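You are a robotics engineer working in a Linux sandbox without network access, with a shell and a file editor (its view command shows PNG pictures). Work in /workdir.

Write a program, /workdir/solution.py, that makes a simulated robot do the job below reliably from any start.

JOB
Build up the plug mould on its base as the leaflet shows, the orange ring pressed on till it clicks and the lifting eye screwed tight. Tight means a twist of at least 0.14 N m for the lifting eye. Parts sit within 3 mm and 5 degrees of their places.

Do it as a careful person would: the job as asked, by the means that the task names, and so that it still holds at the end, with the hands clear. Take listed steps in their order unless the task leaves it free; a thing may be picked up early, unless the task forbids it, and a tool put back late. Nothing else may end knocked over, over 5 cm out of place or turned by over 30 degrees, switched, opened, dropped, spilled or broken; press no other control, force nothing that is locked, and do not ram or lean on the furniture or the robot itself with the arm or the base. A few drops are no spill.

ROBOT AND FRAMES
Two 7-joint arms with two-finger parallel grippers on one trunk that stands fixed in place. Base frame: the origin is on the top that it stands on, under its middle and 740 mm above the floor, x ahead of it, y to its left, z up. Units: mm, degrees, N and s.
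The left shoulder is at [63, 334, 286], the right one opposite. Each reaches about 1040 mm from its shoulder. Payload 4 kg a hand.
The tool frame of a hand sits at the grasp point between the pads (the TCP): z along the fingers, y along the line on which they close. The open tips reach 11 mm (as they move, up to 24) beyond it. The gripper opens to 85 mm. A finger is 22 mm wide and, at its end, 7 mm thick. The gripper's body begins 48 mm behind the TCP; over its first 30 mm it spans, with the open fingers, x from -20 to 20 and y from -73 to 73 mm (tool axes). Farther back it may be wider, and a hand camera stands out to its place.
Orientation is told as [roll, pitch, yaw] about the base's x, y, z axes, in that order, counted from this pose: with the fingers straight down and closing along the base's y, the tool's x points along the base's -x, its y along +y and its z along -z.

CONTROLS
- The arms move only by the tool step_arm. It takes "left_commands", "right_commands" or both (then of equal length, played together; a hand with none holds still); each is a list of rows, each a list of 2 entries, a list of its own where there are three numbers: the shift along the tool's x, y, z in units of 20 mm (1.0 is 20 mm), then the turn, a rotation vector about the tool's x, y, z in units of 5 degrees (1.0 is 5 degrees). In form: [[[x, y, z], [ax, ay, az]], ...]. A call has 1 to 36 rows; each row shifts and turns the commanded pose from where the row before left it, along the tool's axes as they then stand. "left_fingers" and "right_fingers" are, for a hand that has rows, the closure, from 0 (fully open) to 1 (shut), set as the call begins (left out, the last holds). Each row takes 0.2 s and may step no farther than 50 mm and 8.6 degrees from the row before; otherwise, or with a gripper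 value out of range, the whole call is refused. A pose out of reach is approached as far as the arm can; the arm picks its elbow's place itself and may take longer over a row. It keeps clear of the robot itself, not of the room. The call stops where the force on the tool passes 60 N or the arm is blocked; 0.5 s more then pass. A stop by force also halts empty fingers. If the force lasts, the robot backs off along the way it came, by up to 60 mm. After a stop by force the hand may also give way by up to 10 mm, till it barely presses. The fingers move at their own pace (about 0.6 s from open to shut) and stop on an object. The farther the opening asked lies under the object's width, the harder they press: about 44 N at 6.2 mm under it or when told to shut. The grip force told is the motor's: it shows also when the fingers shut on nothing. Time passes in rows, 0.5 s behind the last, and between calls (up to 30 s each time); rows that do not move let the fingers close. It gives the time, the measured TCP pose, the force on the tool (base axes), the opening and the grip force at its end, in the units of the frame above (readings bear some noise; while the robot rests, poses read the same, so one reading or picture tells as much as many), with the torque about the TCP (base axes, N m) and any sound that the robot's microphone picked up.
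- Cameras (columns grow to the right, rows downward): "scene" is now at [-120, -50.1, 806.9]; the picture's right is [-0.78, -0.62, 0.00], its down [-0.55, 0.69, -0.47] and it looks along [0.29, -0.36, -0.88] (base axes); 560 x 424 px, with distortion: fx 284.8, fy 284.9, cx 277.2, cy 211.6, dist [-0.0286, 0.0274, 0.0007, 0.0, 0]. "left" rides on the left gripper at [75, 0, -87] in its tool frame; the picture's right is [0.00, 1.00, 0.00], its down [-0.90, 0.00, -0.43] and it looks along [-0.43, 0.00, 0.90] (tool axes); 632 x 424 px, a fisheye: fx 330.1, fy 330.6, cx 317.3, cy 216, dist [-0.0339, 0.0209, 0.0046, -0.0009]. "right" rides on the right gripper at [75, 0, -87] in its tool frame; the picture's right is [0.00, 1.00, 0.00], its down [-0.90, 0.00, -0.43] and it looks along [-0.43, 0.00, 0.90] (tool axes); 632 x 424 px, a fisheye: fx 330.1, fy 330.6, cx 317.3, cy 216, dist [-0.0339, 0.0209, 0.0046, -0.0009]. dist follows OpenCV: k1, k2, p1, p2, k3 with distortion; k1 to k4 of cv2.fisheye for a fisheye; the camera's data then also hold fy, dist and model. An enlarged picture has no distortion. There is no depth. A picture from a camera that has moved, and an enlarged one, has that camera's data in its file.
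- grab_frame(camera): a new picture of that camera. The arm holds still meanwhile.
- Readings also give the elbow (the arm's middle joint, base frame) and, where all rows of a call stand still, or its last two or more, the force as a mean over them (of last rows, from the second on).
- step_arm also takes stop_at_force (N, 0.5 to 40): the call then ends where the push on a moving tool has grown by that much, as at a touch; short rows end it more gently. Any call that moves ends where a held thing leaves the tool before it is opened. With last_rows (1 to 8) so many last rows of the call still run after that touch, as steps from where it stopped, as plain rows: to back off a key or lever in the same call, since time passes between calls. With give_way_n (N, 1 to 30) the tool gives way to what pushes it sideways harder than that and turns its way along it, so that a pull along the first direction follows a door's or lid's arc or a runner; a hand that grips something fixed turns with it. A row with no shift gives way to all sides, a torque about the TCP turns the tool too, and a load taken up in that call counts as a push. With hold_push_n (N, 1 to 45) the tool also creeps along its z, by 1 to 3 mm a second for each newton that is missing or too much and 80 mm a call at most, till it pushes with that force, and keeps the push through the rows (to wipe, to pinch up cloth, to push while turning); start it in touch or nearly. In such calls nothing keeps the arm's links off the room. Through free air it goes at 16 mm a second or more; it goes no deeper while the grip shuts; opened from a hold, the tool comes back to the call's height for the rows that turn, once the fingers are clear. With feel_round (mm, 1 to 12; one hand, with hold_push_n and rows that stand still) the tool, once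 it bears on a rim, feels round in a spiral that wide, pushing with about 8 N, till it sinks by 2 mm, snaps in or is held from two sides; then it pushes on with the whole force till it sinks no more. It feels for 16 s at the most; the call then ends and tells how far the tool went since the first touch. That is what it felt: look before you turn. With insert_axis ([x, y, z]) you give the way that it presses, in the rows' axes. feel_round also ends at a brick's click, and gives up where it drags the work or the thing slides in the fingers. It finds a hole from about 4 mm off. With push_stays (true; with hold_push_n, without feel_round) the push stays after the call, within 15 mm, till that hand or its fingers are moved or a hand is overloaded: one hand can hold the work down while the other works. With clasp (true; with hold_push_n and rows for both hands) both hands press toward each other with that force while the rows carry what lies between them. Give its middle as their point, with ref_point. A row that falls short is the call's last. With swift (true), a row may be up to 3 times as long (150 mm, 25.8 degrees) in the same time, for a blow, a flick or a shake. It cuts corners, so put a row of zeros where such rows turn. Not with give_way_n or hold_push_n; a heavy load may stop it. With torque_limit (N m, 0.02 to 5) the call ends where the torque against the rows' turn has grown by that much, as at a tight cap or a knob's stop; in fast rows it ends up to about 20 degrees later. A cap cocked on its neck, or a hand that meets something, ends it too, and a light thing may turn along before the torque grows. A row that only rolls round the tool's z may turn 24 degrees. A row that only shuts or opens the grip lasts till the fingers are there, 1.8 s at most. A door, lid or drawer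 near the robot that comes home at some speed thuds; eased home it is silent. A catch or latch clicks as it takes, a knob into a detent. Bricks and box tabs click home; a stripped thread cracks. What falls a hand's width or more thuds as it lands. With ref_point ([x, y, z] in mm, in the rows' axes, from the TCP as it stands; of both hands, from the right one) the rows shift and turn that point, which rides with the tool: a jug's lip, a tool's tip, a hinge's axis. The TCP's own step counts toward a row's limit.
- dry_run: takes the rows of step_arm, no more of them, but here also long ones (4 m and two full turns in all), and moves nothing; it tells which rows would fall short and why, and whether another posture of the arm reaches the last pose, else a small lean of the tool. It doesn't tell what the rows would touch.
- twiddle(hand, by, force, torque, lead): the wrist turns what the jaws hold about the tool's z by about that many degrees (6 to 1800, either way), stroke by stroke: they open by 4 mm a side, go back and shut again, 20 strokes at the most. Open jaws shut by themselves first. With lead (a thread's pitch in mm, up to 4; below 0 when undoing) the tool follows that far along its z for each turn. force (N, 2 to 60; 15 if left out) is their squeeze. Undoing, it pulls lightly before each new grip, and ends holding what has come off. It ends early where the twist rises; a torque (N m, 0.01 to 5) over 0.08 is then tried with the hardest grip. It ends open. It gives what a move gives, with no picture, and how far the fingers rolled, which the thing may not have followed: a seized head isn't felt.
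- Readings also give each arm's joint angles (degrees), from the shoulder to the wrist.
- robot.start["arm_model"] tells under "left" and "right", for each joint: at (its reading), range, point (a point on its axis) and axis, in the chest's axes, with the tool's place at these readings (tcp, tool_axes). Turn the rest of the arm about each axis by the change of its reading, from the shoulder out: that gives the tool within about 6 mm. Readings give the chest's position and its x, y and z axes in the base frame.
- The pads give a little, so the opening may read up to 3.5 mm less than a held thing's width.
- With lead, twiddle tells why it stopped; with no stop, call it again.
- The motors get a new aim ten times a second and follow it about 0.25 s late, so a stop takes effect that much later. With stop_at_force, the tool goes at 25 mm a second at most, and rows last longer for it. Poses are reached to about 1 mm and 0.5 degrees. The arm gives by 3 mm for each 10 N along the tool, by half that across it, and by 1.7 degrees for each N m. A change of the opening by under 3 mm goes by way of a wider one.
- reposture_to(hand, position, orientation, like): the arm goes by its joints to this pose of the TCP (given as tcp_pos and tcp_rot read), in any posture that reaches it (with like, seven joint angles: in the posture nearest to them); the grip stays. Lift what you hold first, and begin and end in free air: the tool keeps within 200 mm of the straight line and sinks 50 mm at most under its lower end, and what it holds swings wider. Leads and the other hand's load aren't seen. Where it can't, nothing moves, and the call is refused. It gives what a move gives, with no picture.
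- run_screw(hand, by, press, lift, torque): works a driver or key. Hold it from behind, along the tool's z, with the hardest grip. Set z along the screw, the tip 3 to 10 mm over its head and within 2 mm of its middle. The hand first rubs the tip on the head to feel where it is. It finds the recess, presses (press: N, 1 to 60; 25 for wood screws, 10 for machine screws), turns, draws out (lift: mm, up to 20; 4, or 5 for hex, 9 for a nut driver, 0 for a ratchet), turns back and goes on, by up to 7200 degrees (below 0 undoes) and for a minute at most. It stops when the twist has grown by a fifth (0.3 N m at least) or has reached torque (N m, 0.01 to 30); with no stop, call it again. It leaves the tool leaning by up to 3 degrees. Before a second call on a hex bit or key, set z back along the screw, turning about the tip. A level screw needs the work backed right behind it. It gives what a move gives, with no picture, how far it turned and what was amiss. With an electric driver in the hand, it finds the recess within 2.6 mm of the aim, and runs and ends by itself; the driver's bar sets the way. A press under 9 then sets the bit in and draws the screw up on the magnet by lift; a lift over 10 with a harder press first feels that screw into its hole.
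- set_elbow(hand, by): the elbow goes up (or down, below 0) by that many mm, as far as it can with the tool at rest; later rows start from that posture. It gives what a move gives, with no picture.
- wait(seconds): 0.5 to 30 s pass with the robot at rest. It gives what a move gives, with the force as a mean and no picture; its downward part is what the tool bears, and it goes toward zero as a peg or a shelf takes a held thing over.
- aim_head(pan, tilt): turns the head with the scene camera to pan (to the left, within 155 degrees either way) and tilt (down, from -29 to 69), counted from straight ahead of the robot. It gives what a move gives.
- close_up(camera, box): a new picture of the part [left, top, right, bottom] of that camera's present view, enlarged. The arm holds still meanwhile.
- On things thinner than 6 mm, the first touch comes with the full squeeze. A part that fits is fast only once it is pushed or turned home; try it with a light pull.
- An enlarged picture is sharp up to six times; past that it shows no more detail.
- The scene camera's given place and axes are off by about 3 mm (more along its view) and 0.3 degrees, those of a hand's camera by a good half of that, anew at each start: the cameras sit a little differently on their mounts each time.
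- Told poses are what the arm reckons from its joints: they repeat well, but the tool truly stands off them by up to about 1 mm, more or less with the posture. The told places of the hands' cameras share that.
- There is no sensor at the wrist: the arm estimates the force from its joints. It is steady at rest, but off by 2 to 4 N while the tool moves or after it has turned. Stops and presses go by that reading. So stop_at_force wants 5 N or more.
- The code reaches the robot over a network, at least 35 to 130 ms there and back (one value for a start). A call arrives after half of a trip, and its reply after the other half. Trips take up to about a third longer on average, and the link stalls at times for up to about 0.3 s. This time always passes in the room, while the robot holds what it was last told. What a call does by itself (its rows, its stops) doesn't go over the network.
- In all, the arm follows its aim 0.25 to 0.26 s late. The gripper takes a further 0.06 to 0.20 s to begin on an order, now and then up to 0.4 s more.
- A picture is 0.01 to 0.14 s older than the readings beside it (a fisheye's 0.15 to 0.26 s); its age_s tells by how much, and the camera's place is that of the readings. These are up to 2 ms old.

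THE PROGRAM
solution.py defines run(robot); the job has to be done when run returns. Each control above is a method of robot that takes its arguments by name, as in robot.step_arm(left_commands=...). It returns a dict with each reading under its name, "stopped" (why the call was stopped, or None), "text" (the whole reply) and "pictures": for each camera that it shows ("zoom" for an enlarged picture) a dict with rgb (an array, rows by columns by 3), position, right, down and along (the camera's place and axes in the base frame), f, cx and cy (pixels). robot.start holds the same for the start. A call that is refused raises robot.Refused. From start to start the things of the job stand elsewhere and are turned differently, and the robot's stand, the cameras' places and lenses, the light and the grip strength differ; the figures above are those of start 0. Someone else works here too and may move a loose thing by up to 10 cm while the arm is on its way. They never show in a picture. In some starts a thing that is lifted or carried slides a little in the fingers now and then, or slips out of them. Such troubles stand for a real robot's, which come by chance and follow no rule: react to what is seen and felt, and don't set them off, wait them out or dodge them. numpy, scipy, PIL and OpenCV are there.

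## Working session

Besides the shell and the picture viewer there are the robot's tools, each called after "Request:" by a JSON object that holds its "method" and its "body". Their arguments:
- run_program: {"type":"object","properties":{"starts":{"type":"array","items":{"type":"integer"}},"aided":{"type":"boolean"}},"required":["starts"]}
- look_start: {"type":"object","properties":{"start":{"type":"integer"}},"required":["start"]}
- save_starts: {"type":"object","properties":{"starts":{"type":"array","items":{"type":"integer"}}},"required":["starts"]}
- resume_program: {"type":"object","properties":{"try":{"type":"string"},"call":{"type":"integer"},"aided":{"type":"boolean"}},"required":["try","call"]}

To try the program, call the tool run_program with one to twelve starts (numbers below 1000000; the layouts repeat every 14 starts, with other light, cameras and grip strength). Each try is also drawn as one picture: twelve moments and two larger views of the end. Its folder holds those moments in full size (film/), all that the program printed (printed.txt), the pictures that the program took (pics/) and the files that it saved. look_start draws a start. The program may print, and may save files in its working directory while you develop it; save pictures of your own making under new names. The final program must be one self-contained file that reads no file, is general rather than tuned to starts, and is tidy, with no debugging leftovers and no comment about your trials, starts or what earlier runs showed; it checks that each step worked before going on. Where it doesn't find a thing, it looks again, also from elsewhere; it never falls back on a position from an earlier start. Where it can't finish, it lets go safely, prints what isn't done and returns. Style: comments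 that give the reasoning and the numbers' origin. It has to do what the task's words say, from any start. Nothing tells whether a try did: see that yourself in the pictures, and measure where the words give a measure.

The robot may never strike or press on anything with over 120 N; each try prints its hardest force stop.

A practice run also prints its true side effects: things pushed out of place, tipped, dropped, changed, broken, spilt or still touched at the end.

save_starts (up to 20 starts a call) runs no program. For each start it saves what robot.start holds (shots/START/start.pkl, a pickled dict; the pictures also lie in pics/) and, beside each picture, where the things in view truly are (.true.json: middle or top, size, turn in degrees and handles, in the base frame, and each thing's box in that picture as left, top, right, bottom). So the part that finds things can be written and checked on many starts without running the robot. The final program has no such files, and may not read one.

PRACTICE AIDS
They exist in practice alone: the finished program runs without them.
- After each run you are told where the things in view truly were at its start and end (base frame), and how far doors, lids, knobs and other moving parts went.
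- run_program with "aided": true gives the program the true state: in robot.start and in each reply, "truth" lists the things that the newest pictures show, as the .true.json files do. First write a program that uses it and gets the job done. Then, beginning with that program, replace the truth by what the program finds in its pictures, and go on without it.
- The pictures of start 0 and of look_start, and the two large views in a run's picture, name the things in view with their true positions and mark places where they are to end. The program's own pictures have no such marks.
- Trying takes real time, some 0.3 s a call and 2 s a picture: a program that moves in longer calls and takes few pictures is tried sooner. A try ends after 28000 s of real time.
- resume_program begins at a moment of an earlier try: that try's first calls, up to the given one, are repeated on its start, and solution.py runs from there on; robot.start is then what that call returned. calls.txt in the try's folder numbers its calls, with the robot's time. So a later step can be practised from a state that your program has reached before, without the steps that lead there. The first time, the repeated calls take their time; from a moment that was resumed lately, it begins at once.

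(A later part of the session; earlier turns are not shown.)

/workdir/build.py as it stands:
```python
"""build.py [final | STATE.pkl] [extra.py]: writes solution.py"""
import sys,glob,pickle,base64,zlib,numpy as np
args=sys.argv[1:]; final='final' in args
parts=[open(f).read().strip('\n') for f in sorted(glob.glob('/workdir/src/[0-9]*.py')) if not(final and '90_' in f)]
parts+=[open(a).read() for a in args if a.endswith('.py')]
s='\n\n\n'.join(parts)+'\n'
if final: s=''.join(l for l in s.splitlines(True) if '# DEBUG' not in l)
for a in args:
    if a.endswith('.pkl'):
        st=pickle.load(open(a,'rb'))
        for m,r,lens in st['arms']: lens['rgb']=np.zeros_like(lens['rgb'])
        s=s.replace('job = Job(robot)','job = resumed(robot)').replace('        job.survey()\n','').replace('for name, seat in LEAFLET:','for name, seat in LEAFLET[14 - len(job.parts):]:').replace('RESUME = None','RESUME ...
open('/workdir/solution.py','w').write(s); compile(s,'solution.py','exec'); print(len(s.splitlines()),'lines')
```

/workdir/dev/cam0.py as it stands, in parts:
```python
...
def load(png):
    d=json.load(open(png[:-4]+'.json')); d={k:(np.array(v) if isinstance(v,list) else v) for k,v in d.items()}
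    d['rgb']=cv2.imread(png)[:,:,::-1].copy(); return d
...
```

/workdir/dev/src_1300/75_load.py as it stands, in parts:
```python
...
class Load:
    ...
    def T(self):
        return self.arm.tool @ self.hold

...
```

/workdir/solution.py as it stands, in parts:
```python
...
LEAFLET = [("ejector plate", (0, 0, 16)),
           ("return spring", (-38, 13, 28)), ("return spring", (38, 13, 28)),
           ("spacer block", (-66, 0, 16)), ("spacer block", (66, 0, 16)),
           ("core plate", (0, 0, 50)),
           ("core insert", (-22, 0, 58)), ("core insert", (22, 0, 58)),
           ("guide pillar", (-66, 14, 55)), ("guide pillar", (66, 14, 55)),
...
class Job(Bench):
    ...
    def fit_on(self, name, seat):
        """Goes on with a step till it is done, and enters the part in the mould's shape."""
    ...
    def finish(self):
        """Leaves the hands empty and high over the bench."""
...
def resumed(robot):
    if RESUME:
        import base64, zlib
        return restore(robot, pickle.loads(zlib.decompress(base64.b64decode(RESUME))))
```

```bash
cd /workdir && cat src/70_find.py
```

```text
# ---------------------------------------------------------------- finding things

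LEVELS = (0, 17, 32, 50, 68, 90)  # the tops of the bench, the holder and the mould's layers


class Thing:
    """A loose thing and its pose, which is None while nobody knows where it is."""

    def __init__(self, name):
        self.name, self.kind, self.T = name, KINDS[name], None
        self.shape = self.kind.shape
        self.confirmed = False  # whether a search has just found it there
        self.fallen = False     # whether it has got out of the fingers


def around(shape, T, margin):
    """Points that frame a thing with a margin."""
    corners = shape.corners(T)
    return corners + margin * unit(corners - corners.mean(0))


def flipped(T):
    return T @ flat(0, 0, 0, 180)


def colour_fit(view, kind, shape, T):
    """1 if the picture has the thing's colour there, down to 0 if it has another."""
    if kind.hue:
        return min(view.hue_share(shape, T, kind.hue) / 0.25, 1)
    return np.clip(2 - max(view.hue_share(shape, T, hue) for hue in HUES) / 0.2, 0, 1)


def patches(view, kind):
    """Upright poses under the patches of a small thing's hue."""
    count, _, stats, middles = cv2.connectedComponentsWithStats(view.hued(kind.hue).astype(np.uint8))
    rays, eye = view.rays(middles), view.camera[:3, 3]
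    spots = eye + rays * ((eye[2] - kind.height / 2) / np.maximum(-rays[:, 2], 0.3))[:, None]
    width = np.ptp(kind.shape.corners(np.eye(4))[:, 0])
    return [flat(*spots[n, :2]) for n in range(1, count)
            if 0.3 < np.sqrt(stats[n, cv2.CC_STAT_AREA]) / view.scale(spots[n]) / width < 1.5]


def sightings(view, kind, shape, hiders):
    """Where a picture may show a thing that stands on the bench, the likeliest first."""
    seeds = scan(view, shape, np.eye(4), kind.period, 6)
    if kind.period == 360:  # the outlines alone are the same both ways round
        seeds += [flipped(T) for T in seeds]
    if kind.hue and not kind.period:
        seeds += patches(view, kind)
    found, length = [], np.ptp(shape.corners(np.eye(4))[:, 0])
    for T in seeds:
        corners = envelope(shape, T)[::7]
        if (view.contains(view.project(corners)) & ~view.hidden(corners)).mean() < 0.6:
            continue
        # Long edges match as well a little farther along, so holes and pins have to decide.
        for T in sweep(view, shape, T, T, (length / 6, 4, 0, 0, 0, 2 * bool(kind.period)), (2,) * 6, hiders, 1):
            T, score = fit(view, shape, T, (10, 10, 1.5, 0.2, 0.2, 10 if kind.period else 0.01),
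                           hiders=hiders, widths=(2, 1.2, 0.7))
            found.append((score * colour_fit(view, kind, shape, T), T))
    return sorted(found, key=lambda f: -f[0])


def sightline(view, kind, T):
    """A frame in a part's middle whose z axis points away from the camera."""
    middle = apply(T, kind.middle)
    along = unit(middle - view.camera[:3, 3])
    right = unit(np.cross(view.camera[:3, 1], along))
    return pose(middle, np.column_stack([right, np.cross(along, right), along]))


def prepared(view, kind, spot):
    """A view in which to fit a part near a spot. How a spring's coils look depends on how
    it is turned, so only its silhouette is kept."""
    return view.silhouette(kind.hue, 6 * view.scale(spot)) if kind.rough >= 1 else view


def support(view, kind, T):
    """How well a picture bears out a fallen part. Any two parallel lines match a rod's
    sides, so the edges of each direction count alike; and as a few edges can match by
    chance, the score sinks with the share of them that is hidden."""
    shape, eye = kind.shape.lifted(), apply(inverse(T), view.camera[:3, 3])
    _, _, uv, normals, weights = view.edges(shape, T)
    if weights.sum() < 8:
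        return 0.0
    points, _, whole = shape.outline(eye)
    share = min(weights.sum() / whole[shape.shows(points, eye)].sum() / 0.6, 1)
    ways = doubled(normals)
    matches = (sample(view.slopes(0.25 * view.scale(T[:3, 3]))[0], uv) * ways).sum(1)
    balanced = weights * (1.001 - ways @ np.average(ways, 0, weights))
    return np.average(matches, 0, balanced) * share * colour_fit(view, kind, shape, T)


def tumbles(view, kind, possible):
    """Where a picture may show a part that has fallen, any way up, onto the bench or onto
    something else; the likeliest first. One picture tells the distance only by the size."""
    shape, found, bare = kind.shape.lifted(), [], copy.copy(view)
    bare.hiders = []  # which makes the sweeps faster
    size = kind.size.max()
    step = max(1.5, size / 50)
    angle = np.degrees(4 * step / size)
    for fall, level in itertools.product([(0, 0, 0), *kind.falls], LEVELS):
        rest = raised(kind.rested(fall), level)
        period = 360 if abs(rest[2, 2]) < 0.99 else kind.period
        seeds = [T for T in scan(view, shape, rest, period, 9) if possible(T)]
        for seed in seeds[:3]:
            for T in sweep(bare, shape, seed, pose(apply(seed, kind.middle)),
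                           (11 * step, 11 * step, 0, 0, 0, period / 2), (step, step, 1, 1, 1, angle), (), 2):
                T, _ = fit(view, shape, T, (4, 4, size / 20, 10, 10, 10),
                           sightline(view, kind, T), widths=(step, 1, 0.6, 0.4))
                found.append((support(view, kind, T), T))
    return sorted(found, key=lambda f: -f[0])


def distinct(kind, found, distance, angle=180):
    """Of scored poses, those that are not like a better one."""
    kept = []
    for score, T in found:
        if all(norm(apply(T, kind.middle) - apply(other, kind.middle)) > distance
               or apart(kind.plainest(T), kind.plainest(other))[1] * bool(kind.period) > angle
               or norm(kind.plainest(T)[:3, 2] - kind.plainest(other)[:3, 2]) > np.radians(angle)
               for _, other in kept):
            kept.append((score, T))
    return kept


def crossed(first, second, kind, guesses):
    """Fits a part to two pictures, from poses that the first suggests. Tells the best score
    and pose. The two cameras' places agree to about 1 mm."""
    shape = kind.shape.lifted()

    def joint(seed, tilt):
        def sights(values):
            T = moved(seed, values[:6], pose(apply(seed, kind.middle)))
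            return [(first, shape, T, ()), (second, shape, shifted(T, values[6:]), ())]

        fits = sights(settle(sights, np.zeros(9), (4, 4, 4, tilt, tilt, 15, 0.7, 0.7, 0.7),
                             (1.5, 1, 0.6, 0.4, 0.3)))
        score = np.sqrt(np.prod([max(support(view, kind, T), 0) for view, _, T, _ in fits]))
        # Of two ways up that both fit, the one that accounts for more edges is the likelier,
        # and so is one that lies flat.
        edges = sum(agreement(view, shape, T)[1] for view, _, T, _ in fits)
        return score * edges ** 0.25 * (1.06 if tilt < 1 else 1), score, between(fits[0][2], fits[1][2], 0.5)

    found = []
    for T in guesses:
        along = sweep(second, shape, T, sightline(first, kind, T), (1.5, 1.5, 24, 0, 0, 0), (1.5,) * 6, (), 2)
        for seed in [T, *along]:
            found.append(joint(seed, 15))
            if abs(seed[2, 2]) > 0.96:
                found.append(joint(kind.squared(seed), 0.01))
    return max(found, key=lambda f: f[0])[1:]


def landed(kind, T, ground):
    """A fitted pose, made exact by what the part rests on. An upright one may be in a hole."""
    level, middle = 0, apply(T, kind.middle)
    for fall in kind.falls:
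        off = tilt_of(turn(fall)) - tilt_of(T)
        if abs(off) < 7:
            T = kind.turned(T, turn(off * unit(np.cross((0, 0, 1), T[:3, 2]))) @ T[:3, :3])
            level = middle[2] - ground.over(ground.fingers, middle)
    air = kind.shape.corners(T)[:, 2].min() - level
    return raised(T, -air) if -10 < air < 4 else T


def measure(view, kind, shape, T, hiders=(), reach=4.0):
    """The exact pose of a resting thing near T, and how well the picture bears it out."""
    view, turning = prepared(view, kind, T[:3, 3]), 4 if kind.period or abs(T[2, 2]) < 0.99 else 0
    T, score = seek(view, shape, T, (reach, reach, 0, 0, 0, turning), (1.3, 1.3, 1, 1, 1, 2),
                    (reach, reach, 1.2, 0.25, 0.25, turning + 0.01), pose(apply(T, kind.middle)), hiders)
    return T, score * colour_fit(view, kind, shape, T)


def levelled(kind, T, like):
    """T at the height and the tilt of another pose: one picture tells these badly."""
    change = T[:3, :3] @ like[:3, :3].T
    yaw = np.degrees(np.arctan2(change[1, 0], change[0, 0]))
    T = kind.turned(T, turn((0, 0, yaw)) @ like[:3, :3])
    return raised(T, like[2, 3] - T[2, 3])


def square(spot, half):
    """Points that frame a piece of the bench."""
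    return spot + half * np.array([(1, 0, 0), (0, 1, 0), (-1, 0, 0), (0, -1, 0)])


class Bench:
    """What is known of the bench, and the ways to look at it."""

    def __init__(self, robot):
        readings = dict(robot.start)
        self.arms = [Arm(robot, hand, readings) for hand in ("left", "right")]
        self.arms[0].other, self.arms[1].other = self.arms[::-1]
        self.calibrated = set()
        self.mould = Thing("base")  # the base with all that has been built on it
        self.mould.shape = Shape().join(self.mould.shape, np.zeros(3))
        self.holder = Thing("holder")
        self.parts = [Thing(name) for name, _ in LEAFLET]  # those that are still loose
        self.racked = {}  # part: its place in the holder
        for name, place in RACK:
            part = next(p for p in self.parts if p.name == name and p not in self.racked)
            self.racked[part] = pose(place)

    def solids(self, *without):
        return [(thing.shape, thing.T) for thing in (self.mould, self.holder, *self.parts)
                if thing.T is not None and thing not in without]

    def ground(self, *without):
        room = [] if self.mould.T is None else [(surroundings(), self.mould.T)]
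        foot = Shape().post(0, 0, 0, 30, 55)  # of the robot's trunk
        return Ground([(foot, np.eye(4)), *room, *self.solids(*without)])

    # ---- getting about

    def choose_rest(self, arm, bearings):
        """The arm is to wait high up, turned out by the first of the bearings that is free."""
        ground, outward = self.ground(), np.sign(arm.linkage.shoulder[1])
        for bearing in bearings:
            tool = flat(*arm.linkage.shoulder[:2], 0, outward * bearing) @ flat(430, 0, 330, 180)
            joints, elbow, wrist, _ = arm.linkage.solve(tool[None] @ pose(rot=DOWN), 0)
            if ground.over(ground.limbs, np.array([tool[:3, 3], wrist[0], elbow[0]])).min() > 150:
                arm.rest = joints[0]
                return

    def park(self, arm):
        if np.abs(arm.joints - arm.rest).max() > 15:
            arm.rise()
            arm.swing(arm.linkage.forward(arm.rest)[0][0], arm.rest)

    def travel(self, arm, tool, joints):
        """Brings the empty hand to a pose aloft, with the other arm out of the way."""
        self.park(arm.other)
        arm.rise()
        log_swing(self, arm, joints)  # DEBUG
        arm.swing(tool, joints)
        arm.grip(OPEN)
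        if arm.hand not in self.calibrated and arm.calibrate():
            self.calibrated.add(arm.hand)

    def visit(self, spot, distance, arms=None, unlike=()):
        """Aims a hand's camera at a spot and tells which arm that is, if one can."""
        for arm, tool, joints in vantages(arms or self.arms, self.ground(), np.array(spot), distance, unlike)[:4]:
            try:
                self.travel(arm, tool, joints)
                return arm
            except Trouble as trouble:
                print(f"Looking from elsewhere: {trouble}")
        return None

    # ---- looking for things

    def outline_of(self, thing):
        """The holder is known best by the parts that stand in it."""
        if thing is not self.holder:
            return thing.shape
        shape = Shape().join(thing.shape, np.zeros(3))
        for part, place in self.racked.items():
            shape.join(part.shape, place[:3, 3])
        return shape

    def settle_on(self, thing, T):
        thing.T = T
        if thing is self.holder:
            for part, place in self.racked.items():
                part.T = T @ place

    def spot(self, arm, view, thing):
        """Looks for a thing in a wide picture and checks what it finds in an enlarged one."""
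        shape, kind = self.outline_of(thing), thing.kind
        others = self.solids(thing, *(self.racked if thing is self.holder else ()))
        taken = Ground(others)
        seen = [T for score, T in sightings(view, kind, shape, others)
                if score > 0.25 and taken.over(taken.fingers, T[:3, 3]) > -5]
        for T in seen[:3]:
            close = arm.look(around(shape, T, 15))
            fits = [measure(close, kind, shape, guess, others, 4 if kind.period else 8)
                    for guess in ([T, flipped(T)] if kind.period == 360 else [T])]
            if thing is self.holder:  # its outline is nearly the same both ways round
                fits = [(T, score * (1 + sum(close.hue_share(part.shape, T @ place, part.kind.hue)
                                             for part, place in self.racked.items() if part.kind.hue)))
                        for T, score in fits]
            T, score = max(fits, key=lambda f: f[1])
            note("spot", thing.name, T, 0, [f[1] for f in fits])  # DEBUG
            show("spot " + thing.name, close, [(shape, T)])  # DEBUG
            if score > (0.58 if kind.size.max() > 90 else 0.7):  # a few edges can match by chance
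                self.settle_on(thing, flat(*T[:2, 3], 0, yaw_of(T)))
                return True
        return False

    def missing(self):
        things = [self.mould, self.holder, *(p for p in self.parts if p not in self.racked)]
        return sorted((t for t in things if t.T is None),
                      key=lambda t: -np.ptp(t.shape.corners(np.eye(4))[:, 0]))

    def search(self, spots, distance, wanted=None, arms=None):
        """Looks at spot after spot till the wanted things, or all, have been found."""
        for spot in spots:
            if not set(self.missing()) & set(wanted or self.missing()):
                break
            arm = self.visit(spot, distance, arms)
            if arm:
                view = arm.look()
                show("search", view, [])  # DEBUG
                for thing in self.missing():
                    self.spot(arm, view, thing)

    def hunt(self, part, near):
        """Looks for a part, any way up: round a spot first, and then all over the bench."""
        part.T, kind = None, part.kind
        self.racked.pop(part, None)
        ground, known, half = self.ground(), self.solids(), kind.size.max() / 2
        room = Ground([(surroundings(), self.mould.T)])
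        grid = apply(self.mould.T, [(x, y, 0) for x in range(-320, 321, 160) for y in (-130, 20, 170)])
        near = np.array(near) * (1, 1, 0)

        def possible(T):
            """Whether it could rest there: on the free bench or on the kit, and not in the air."""
            foot, points = apply(T, kind.middle) * (1, 1, 0), envelope(part.shape, T)
            return (room.over(room.fingers, foot) == 0 and apply(inverse(self.mould.T), foot)[1] > FRONT
                    and ground.over(ground.body, points).min() < 8 and points[:, 2].min() > -half - 8)

        def look(arm, spot, reach):
            return prepared(arm.look(square(spot, reach)).without(known), kind, spot)

        for spot in [near, *sorted(grid, key=lambda spot: norm(spot - near))]:
            arm = self.visit(spot, 300)
            if not arm:
                continue
            area, leads = look(arm, spot, 115 + half), []
            show("area " + part.name, area, [])  # DEBUG
            for score, T in distinct(kind, tumbles(area, kind, possible), 10 + half)[:3]:
                if score > 0.25:
                    first = look(arm, apply(T, kind.middle), 25 + half)
                    guesses = distinct(kind, tumbles(first, kind, possible), 3, 20)[:6]
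                    note("lead", part.name, T, score, [s for s, _ in guesses])  # DEBUG
                    show("first " + part.name, first, [(part.shape, T) for _, T in guesses[:1]])  # DEBUG
                    if guesses and guesses[0][0] > 0.33:
                        leads.append((guesses[0][0], first, [T for _, T in guesses]))
                        if guesses[0][0] > 0.7:
                            break
            for _, first, guesses in sorted(leads, key=lambda lead: -lead[0]):
                middle = apply(guesses[0], kind.middle)
                arm = self.visit(middle, 260, unlike=[first.camera])
                if arm:
                    second = look(arm, middle, 25 + half)
                    score, T = crossed(first, second, kind, guesses)
                    note("crossed", part.name, T, score, true_off(part, T))  # DEBUG
                    show("second " + part.name, second, [(part.shape, T)])  # DEBUG
                    if score > 0.5 and possible(T):
                        part.T, part.confirmed = landed(kind, kind.plainest(T), ground), True
                        return

    def survey(self):
        """Finds the base near where the head is looking, and all else round the base."""
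        head = self.arms[0].readings["pictures"]["scene"]
        eye, along = np.array(head["position"]), np.array(head["along"])
        gaze = eye - along * eye[2] / along[2]
        near, far = sorted(self.arms, key=lambda arm: norm(arm.linkage.shoulder - gaze))
        self.choose_rest(far, [0])
        middle = (gaze + near.tool[:3, 3]) * (0.5, 0.5, 0)
        self.search(middle + [(0, 0, 0), (150, 0, 0), (80, 180, 0), (80, -180, 0), (280, 0, 0)],
                    420, [self.mould], [near])
        if self.mould.T is None:
            raise Trouble("the base was not found")
        self.choose_rest(near, [60, 45, 30, 15, 0])
        self.search(self.overview(), 380)

    def overview(self):
        """Spots from which the bench between the yellow tapes can be seen."""
        return apply(self.mould.T, [(190, 30, 0), (-190, 20, 0), (0, -60, 0), (170, 150, 0), (-170, 150, 0),
                                    (250, -120, 0), (-220, -120, 0), (320, 50, 0), (0, 150, 0)])
```

Request:
{"method": "run_program", "body": {"starts": [45]}}

```text
start 45: the program ran to its end; ended at 833 s after 405 calls; force stops 0; side effects: none; picture: runs/031_start45/film.png
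truly, at the start (base frame, mm): ejector plate middle [421.0, -574.0, 32.0], turned 101.0 degrees; core plate middle [320.0, -594.0, 9.0], turned 97.0 degrees; cavity plate middle [136.0, -568.0, 11.0], turned 124.0 degrees; return spring middle [179.0, -219.0, 29.0], turned 115.0 degrees; spacer block middle [369.0, -255.0, 17.0], turned 100.0 degrees; core insert middle [300.0, -172.0, 11.0], turned 90.0 degrees; guide pillar middle [233.0, -194.0, 21.0], turned 115.0 degrees; return spring middle [154.0, -165.0, 29.0], turned 115.0 degrees; spacer block middle [373.0, -196.0, 17.0], turned 76.0 degrees; core insert middle [323.0, -105.0, 11.0], turned 86.0 degrees; guide pillar middle [208.0, -139.0, 21.0], turned 115.0 degrees; sprue bush middle [183.0, -85.0, 21.0], turned 115.0 degrees; locating ring middle [429.0, -115.0, 6.0], turned -66.0 degrees; lifting eye middle [129.0, -110.0, 33.0], turned 115.0 degrees; spare coil middle [347.0, 99.0, 14.0], turned 98.0 degrees; filter bowl middle [252.0, -790.0, 88.0], turned 90.0 degrees
truly, at the end (base frame, mm): ejector plate middle [272.0, -352.0, 48.0], turned 90.0 degrees; core plate middle [272.0, -352.0, 59.0], turned 90.0 degrees; cavity plate middle [272.0, -352.0, 79.0], turned 89.0 degrees; return spring middle [259.0, -391.0, 39.0], turned 156.0 degrees; spacer block middle [272.0, -418.0, 33.0], turned 90.0 degrees; core insert middle [272.0, -374.0, 69.0], turned 37.0 degrees; guide pillar middle [259.0, -286.0, 72.0], turned 101.0 degrees; return spring middle [259.0, -315.0, 39.0], turned 116.0 degrees; spacer block middle [272.0, -286.0, 33.0], turned 90.0 degrees; core insert middle [272.0, -330.0, 69.0], turned -24.0 degrees; guide pillar middle [257.0, -418.0, 72.0], turned 10.0 degrees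; sprue bush middle [272.0, -352.0, 85.0], turned -15.0 degrees; locating ring middle [272.0, -352.0, 96.0], turned -82.0 degrees; lifting eye middle [273.0, -306.0, 105.0], turned 164.0 degrees; filter bowl middle [252.0, -790.0, 88.0], turned 90.0 degrees; baffle nut middle [252.0, -790.0, 87.0], turned 90.0 degrees
truly, parts that move: brown kit box inner wall turns from 90 (shut) to 0 (open) degrees: 0 at the start, 0 to 0 on the way, 0 at the end; brown kit box wall top turns from 90 (shut) to 0 (open) degrees: -0 at the start, -0 to -0 on the way, -0 at the end
Trying again: the part has slipped out of the fingers
The mould is built up, the ring has clicked and the eye is tight.
```

```bash
cd /workdir; grep -n -E "TROUBLE|PLAN|DRAG|drag|crossed|lead|CHECK" runs/031_start45/log.txt | cut -c1-220
```

```text
15:#22 CHECKPOINT 0 t 50.40 real 125
16:#22 PLAN ejector plate to base <0.0 0.0 16.0 yaw 0.0 tilt 0.0> right cost 2.43 width 52 tilt 30 z 25.3 yaw -79>-90
26:#42 CHECKPOINT 1 t 104.90 real 198
27:#43 PLAN return spring to base <-38.0 13.0 28.0 yaw -45.0 tilt 0.0> left cost 1.78 width 15 tilt 23 z 37.6 yaw -5>45
37:#63 CHECKPOINT 2 t 148.00 real 269
38:#64 PLAN return spring to base <38.0 13.0 28.0 yaw 45.0 tilt 0.0> left cost 0.15 width 15 tilt 8 z 30.5 yaw 145>135
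49:#84 CHECKPOINT 3 t 185.10 real 330
50:#85 PLAN spacer block to base <-66.0 0.0 16.0 yaw 0.0 tilt 0.0> left cost 0.20 width 58 tilt 16 z 31.6 yaw 100>90
60:#104 CHECKPOINT 4 t 220.10 real 394
61:#105 PLAN spacer block to base <66.0 0.0 16.0 yaw 0.0 tilt 0.0> left cost 0.00 width 58 tilt 0 z 29.4 yaw 76>90
73:#125 CHECKPOINT 5 t 255.00 real 452
74:#126 PLAN core plate to base <0.0 0.0 50.0 yaw 0.0 tilt 0.0> right cost 1.33 width 58 tilt -16 z 24.1 yaw 97>90
84:#147 CHECKPOINT 6 t 293.60 real 525
85:#148 PLAN core insert to base <-22.0 0.0 58.0 yaw 15.0 tilt 0.0> left cost 0.09 width 16 tilt 8 z 38.0 yaw 105>105
89:#157 TROUBLE the part has slipped out of the fingers
90:#161 PLAN core insert to base <-22.0 0.0 58.0 yaw 75.0 tilt 0.0> right cost 0.22 width 16 tilt -8 z 38.0 yaw -150>165
100:#182 CHECKPOINT 7 t 358.70 real 628
101:#183 PLAN core insert to base <22.0 0.0 58.0 yaw 0.0 tilt 0.0> left cost 0.05 width 16 tilt 8 z 38.0 yaw -165>90
111:#203 CHECKPOINT 8 t 397.60 real 693
112:#204 PLAN guide pillar to base <-66.0 14.0 55.0 yaw 15.0 tilt 0.0> left cost 0.20 width 12 tilt 16 z 42.8 yaw -140>105
122:#223 CHECKPOINT 9 t 435.50 real 753
123:#224 PLAN guide pillar to base <66.0 14.0 55.0 yaw 0.0 tilt 0.0> left cost 0.00 width 12 tilt 0 z 40.7 yaw 115>90
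133:#243 CHECKPOINT 10 t 469.40 real 812
134:#244 PLAN cavity plate to base <0.0 0.0 68.0 yaw 0.0 tilt 0.0> right cost 1.04 width 58 tilt -16 z 24.6 yaw 124>90
144:#265 CHECKPOINT 11 t 508.60 real 907
145:#266 PLAN sprue bush to base <0.0 0.0 68.0 yaw 0.0 tilt 0.0> left cost 0.09 width 22 tilt 8 z 48.8 yaw -140>90
155:#286 CHECKPOINT 12 t 550.80 real 999
156:#287 PLAN locating ring to base <0.0 0.0 90.0 yaw 0.0 tilt 0.0> left cost 0.05 width 42 tilt 8 z 25.5 yaw 105>90
167:#307 CHECKPOINT 13 t 586.10 real 1084
168:#308 PLAN lifting eye to base <46.0 0.0 79.0 yaw 75.0 tilt 0.0> left cost 0.05 width 8 tilt 0 z 48.2 yaw 115>165
```

View /workdir/runs/031_start45/film.png

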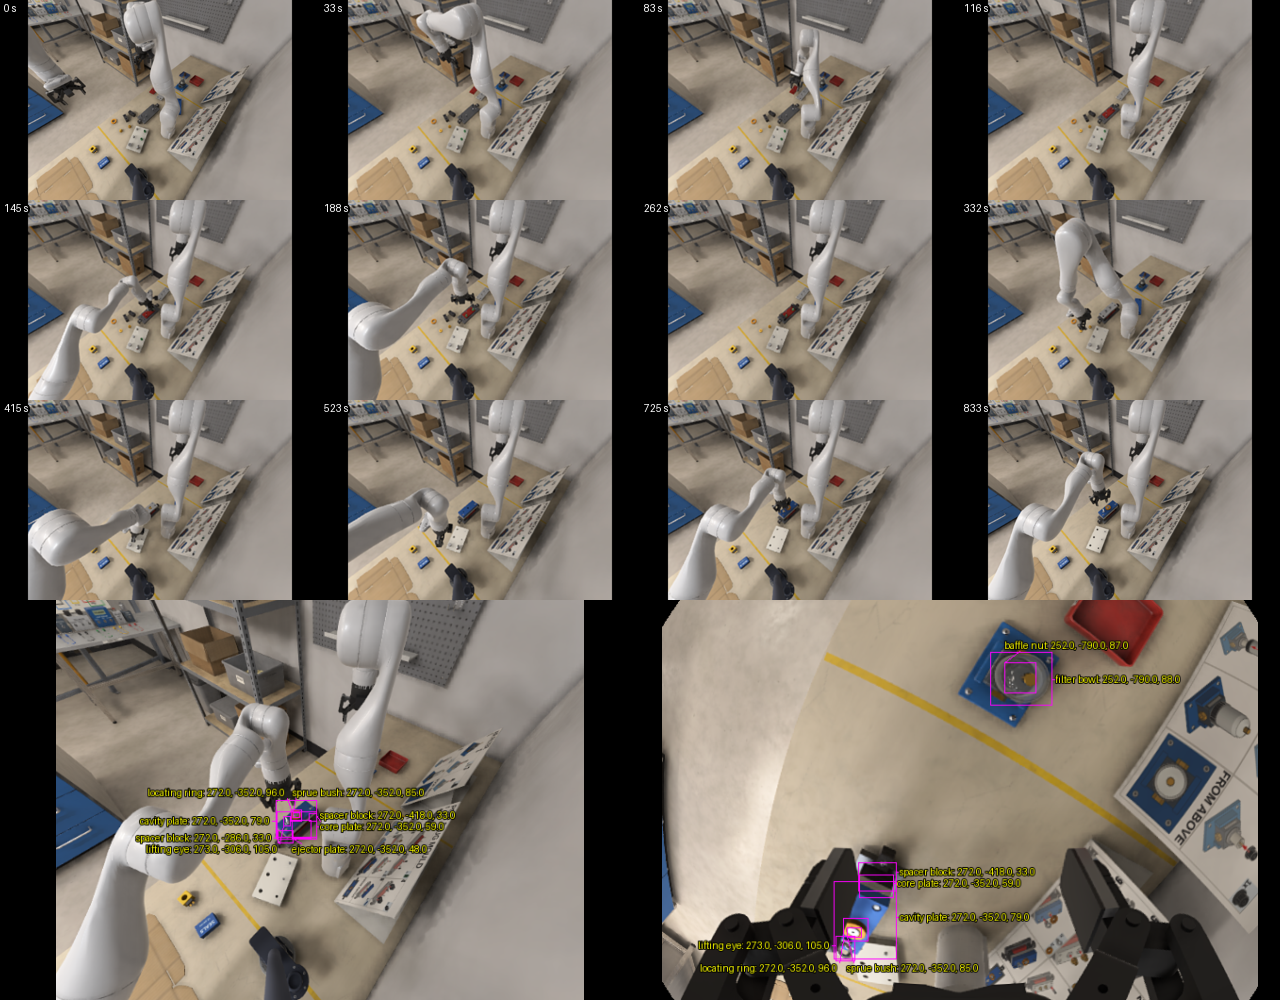

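```bash
cd /workdir && sed -n '215,250p' runs/030_start45/calls.txt | cut -c1-160; tail -3 runs/030_start45/calls.txt | cut -c1-160; python3 - <<'E'
import pickle
st=pickle.load(open('runs/031_start45/state09.pkl','rb'))
print(st['done'],[(n,None if T is None else T[:3,3].round(),p is not None) for n,T,p in st['parts']])
E
uptime
```

```text
215 397.4 s close_up
216 400.2 s step_arm
217 404.0 s reposture_to
218 404.1 s dry_run
219 405.8 s step_arm
220 405.8 s close_up
221 407.6 s step_arm
222 409.6 s step_arm
223 410.9 s step_arm
224 413.3 s step_arm
225 413.6 s dry_run
226 416.2 s step_arm
227 417.7 s step_arm
228 419.2 s step_arm
229 421.7 s reposture_to
230 421.8 s close_up
231 428.5 s reposture_to
232 428.6 s dry_run
233 430.3 s step_arm
234 430.4 s close_up
235 432.1 s step_arm
236 434.1 s step_arm
237 435.4 s step_arm
238 436.6 s step_arm
239 438.5 s step_arm
240 441.8 s reposture_to
241 443.3 s step_arm
242 443.3 s dry_run
243 445.1 s step_arm
244 445.1 s close_up
245 447.6 s step_arm
246 450.1 s reposture_to
247 450.2 s close_up
248 458.9 s close_up
249 469.4 s reposture_to
250 469.4 s close_up
293 715.3 s close_up
294 723.7 s reposture_to
295 723.7 s close_up
9 [('guide pillar', array([ 234., -195.,    4.]), True), ('cavity plate', array([ 136., -568.,    0.]), False), ('sprue bush', array([183., -86.,   4.]), True), ('locating ring', array([ 429., -115.,    0.]), False), ('lifting eye', array([ 129., -111.,    7.]), True)]
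 13:50:13 up 17:38,  0 users,  load average: 0.16, 0.04, 0.08
```

```bash
cd /workdir && mkdir -p dev/states && python3 - <<'E'
import pickle
st=pickle.load(open('runs/031_start45/state09.pkl','rb'))
st['parts'][0]=('guide pillar',None,None); st['calls']=295
pickle.dump(st,open('dev/states/s45_end.pkl','wb'))
E
cat > dev/x_one.py <<'E'
def run(robot):
    job = resumed(robot)
    try:
        for name, seat in LEAFLET[14 - len(job.parts):][:1]:
            job.fit_on(name, seat)
        print("done one")
    except (Trouble, Impasse) as trouble:
        print(f"Stopped, as {trouble}.")
    job.finish()
E
python3 build.py dev/states/s45_end.pkl dev/x_one.py; tail -12 solution.py
```

```text
resume at call 295
2530 lines


def run(robot):
    job = resumed(robot)
    try:
        for name, seat in LEAFLET[14 - len(job.parts):][:1]:
            job.fit_on(name, seat)
        print("done one")
    except (Trouble, Impasse) as trouble:
        print(f"Stopped, as {trouble}.")
    job.finish()
```

Request:
{"method": "resume_program", "body": {"try": "030_start45", "call": 295, "aided": true}}

```text
start 45: the program ran to its end; ended at 982 s after 93 calls; force stops 0; side effects: none; picture: runs/032_start45/film.png
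truly, at the start (base frame, mm): ejector plate middle [421.0, -574.0, 32.0], turned 101.0 degrees; core plate middle [320.0, -594.0, 9.0], turned 97.0 degrees; cavity plate middle [136.0, -568.0, 11.0], turned 124.0 degrees; return spring middle [179.0, -219.0, 29.0], turned 115.0 degrees; spacer block middle [369.0, -255.0, 17.0], turned 100.0 degrees; core insert middle [300.0, -172.0, 11.0], turned 90.0 degrees; guide pillar middle [233.0, -194.0, 21.0], turned 115.0 degrees; return spring middle [154.0, -165.0, 29.0], turned 115.0 degrees; spacer block middle [373.0, -196.0, 17.0], turned 76.0 degrees; core insert middle [323.0, -105.0, 11.0], turned 86.0 degrees; guide pillar middle [208.0, -139.0, 21.0], turned 115.0 degrees; sprue bush middle [183.0, -85.0, 21.0], turned 115.0 degrees; locating ring middle [429.0, -115.0, 6.0], turned -66.0 degrees; lifting eye middle [129.0, -110.0, 33.0], turned 115.0 degrees; spare coil middle [347.0, 99.0, 14.0], turned 98.0 degrees; filter bowl middle [252.0, -790.0, 88.0], turned 90.0 degrees
truly, at the end (base frame, mm): ejector plate middle [272.0, -352.0, 48.0], turned 90.0 degrees; core plate middle [272.0, -352.0, 59.0], turned 90.0 degrees; cavity plate middle [136.0, -568.0, 11.0], turned 124.0 degrees; return spring middle [259.0, -390.0, 39.0], turned 159.0 degrees; spacer block middle [272.0, -418.0, 33.0], turned 90.0 degrees; core insert middle [272.0, -374.0, 69.0], turned 82.0 degrees; guide pillar middle [258.0, -286.0, 72.0], turned -161.0 degrees; return spring middle [259.0, -314.0, 39.0], turned 114.0 degrees; spacer block middle [272.0, -286.0, 33.0], turned 90.0 degrees; core insert middle [272.0, -330.0, 69.0], turned -21.0 degrees; guide pillar middle [258.0, -418.0, 72.0], turned -1.0 degrees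; sprue bush middle [183.0, -85.0, 21.0], turned 115.0 degrees; locating ring middle [429.0, -115.0, 6.0], turned -66.0 degrees; lifting eye middle [129.0, -110.0, 33.0], turned 115.0 degrees; filter bowl middle [252.0, -790.0, 88.0], turned 90.0 degrees; pin holder middle [181.0, -152.0, 14.0], turned 115.0 degrees
truly, parts that move: brown kit box inner wall turns from 90 (shut) to 0 (open) degrees: 0 at the start, 0 to 0 on the way, 0 at the end; brown kit box wall top turns from 90 (shut) to 0 (open) degrees: -0 at the start, -0 to -0 on the way, -0 at the end
done one
```

```bash
cd /workdir; cut -c1-260 runs/032_start45/log.txt; ls runs/032_start45 | head -60
```

```text
#298 lead guide pillar <290.5 -482.7 16.0 yaw -92.2 tilt 107.8> 0.58 [0.40 0.35 0.33 0.31 0.28 0.28]
#299 lead guide pillar <281.8 -439.3 66.1 yaw -16.0 tilt 93.4> 0.50 [0.44 0.30 0.30 0.30 0.27 0.27]
#300 lead guide pillar <264.1 -416.7 92.2 yaw 0.8 tilt 81.3> 0.34 [0.42 0.33 0.32 0.30 0.27 0.26]
#302 crossed guide pillar <246.5 -436.9 65.8 yaw 151.4 tilt 94.2> 0.40 TRUE [-5.49 18.86 7.49] tilt 0 (94)
#304 crossed guide pillar <290.1 -473.6 30.0 yaw 81.1 tilt 70.5> 0.32 TRUE [-31.82 39.60 36.28] tilt 0 (70)
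#306 crossed guide pillar <288.6 -467.6 48.8 yaw -91.9 tilt 101.6> 0.25 TRUE [-30.97 32.94 26.66] tilt 0 (102)
#309 lead guide pillar <238.9 -223.6 7.8 yaw -18.4 tilt 90.3> 0.64 [0.74 0.63 0.59 0.51 0.49 0.40]
#312 crossed guide pillar <222.4 -253.8 7.8 yaw 150.9 tilt 90.0> 0.76 TRUE [-0.60 0.89 -1.84] tilt 90 (90)
#312 PLAN guide pillar to base <66.0 14.0 55.0 yaw 0.0 tilt 0.0> left cost inf width 12 tilt -44 z 41.5 yaw 61>90
#312 DRAG guide pillar <222.4 -253.8 6.0 yaw 61.0 tilt 90.0> [<180.4 -302.1 6.0 yaw 61.0 tilt 90.0> left 5.07 150.00]
#317 seen guide pillar <223.2 -253.7 7.5 yaw 61.6 tilt 90.0> moved [0.83 0.11 1.49] 0.77 TRUE [-1.44 0.79 -1.50] tilt 90 (90)
#319   ! step_arm left stopped in row 9 (left hand): TOUCH
#319 drag from [0.43 0.16 -1.37] [-0.20 2.50 2.50]
#320 drag to [-41.87 -48.24 -1.67] [1.10 0.20 2.40]
#327 lead guide pillar <202.3 -274.8 6.5 yaw -107.8 tilt 89.5> 0.64 [0.75 0.32 0.30 0.27 0.26 0.20]
#330 crossed guide pillar <185.3 -304.1 7.5 yaw -36.6 tilt 90.0> 0.71 TRUE [-0.80 0.43 -1.44] tilt 90 (90)
#330 PLAN guide pillar to bench <144.8 -262.0 6.0 yaw 120.0 tilt 90.0> left cost 5.43 width 34 tilt 0 z 17.0 yaw 150>30
#335 seen guide pillar <202.2 -274.3 6.2 yaw -118.7 tilt 90.0> moved [-0.11 0.41 0.23] 0.79 TRUE [-0.80 0.08 -0.23] tilt 90 (90)
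#338 grip 34.00 [-1.10 -1.60 0.50] [1.13 0.33]
#343 held guide pillar [0.15 0.04 -0.18] -0.07 0.78 34.00 TRUE [-1.27 0.29 0.07] tilt 90 (90)
#345 down False [0.36 -1.09 0.09] [0.07 -0.26 0.07] [-2.10 -0.80 2.80]
#349 PLAN guide pillar to holder <-60.0 -30.0 4.0 yaw -90.0 tilt 0.0> left cost 6.55 width 12 tilt 54 z 34.4 yaw -60>25
#353 seen guide pillar <146.6 -260.5 6.3 yaw 120.3 tilt 89.9> moved [1.76 1.44 0.32] 0.79 TRUE [-0.02 -1.16 -0.34] tilt 90 (90)
#356 grip 11.90 [-1.20 -0.30 -1.30] [0.60 0.30]
#360 held guide pillar [-0.48 0.33 0.63] 0.41 0.78 11.90 TRUE [-1.15 0.44 -0.92] tilt 179 (0)
#361 holder [1.08 0.42 0.41] [-0.23 -0.01 0.25] 0.82
#363 down False [-0.02 -0.29 -1.37] [-0.04 -0.02 -0.07] [-0.60 -0.80 1.30]
#364 held guide pillar [-0.43 -0.01 0.41] -0.23 0.74 11.90 TRUE [-1.64 0.44 -1.21] tilt 180 (0)
#364 home -1.37 3.17 0.07
#368 PLAN guide pillar to base <66.0 14.0 55.0 yaw 0.0 tilt 0.0> left cost 0.00 width 12 tilt 0 z 40.7 yaw 25>90
#372 seen guide pillar <233.7 -194.6 3.8 yaw 24.7 tilt 0.1> moved [0.07 -0.03 -0.17] 0.89 TRUE [-0.72 0.60 0.17] tilt 180 (0)
#375 grip 11.90 [-1.70 -0.30 0.40] [0.10 0.23]
#379 held guide pillar [-0.03 0.04 -0.70] -0.10 0.79 11.90 TRUE [-0.82 0.24 0.27] tilt 180 (0)
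#380 base [0.85 -0.12 0.48] [0.46 -0.10 0.23] 0.86
#382 down False [0.31 -0.08 -0.19] [0.09 -0.16 0.01] [0.80 0.50 4.00]
#383 held guide pillar [0.88 0.00 -0.87] 0.43 0.85 11.90 TRUE [-0.64 0.55 -0.29] tilt 180 (0)
#383 home -0.19 0 0.15
#387 base [1.38 -0.29 0.66] [0.40 -0.16 0.28] 0.87
#387 placed guide pillar [0.05 -0.02 -0.43] 0.87 TRUE [0.72 0.35 0.00] tilt 180 (0)
calls.txt
film
film.png
log.txt
moves.txt
pics
printed.txt
solution.py
v0297_area_guide_pillar.jpg
v0298_first_guide_pillar.jpg
v0299_first_guide_pillar.jpg
v0300_first_guide_pillar.jpg
v0302_second_guide_pillar.jpg
v0304_second_guide_pillar.jpg
v0306_second_guide_pillar.jpg
v0308_area_guide_pillar.jpg
v0309_first_guide_pillar.jpg
v0312_second_guide_pillar.jpg
v0317_seen_guide_pillar.jpg
v0326_area_guide_pillar.jpg
v0327_first_guide_pillar.jpg
v0330_second_guide_pillar.jpg
v0335_seen_guide_pillar.jpg
v0343_held_guide_pillar.jpg
v0353_seen_guide_pillar.jpg
v0360_held_guide_pillar.jpg
v0361_holder.jpg
v0364_held_guide_pillar.jpg
v0372_seen_guide_pillar.jpg
v0379_held_guide_pillar.jpg
v0380_base.jpg
v0383_held_guide_pillar.jpg
v0387_base.jpg
v0387_placed_guide_pillar.jpg
views.pkl
```

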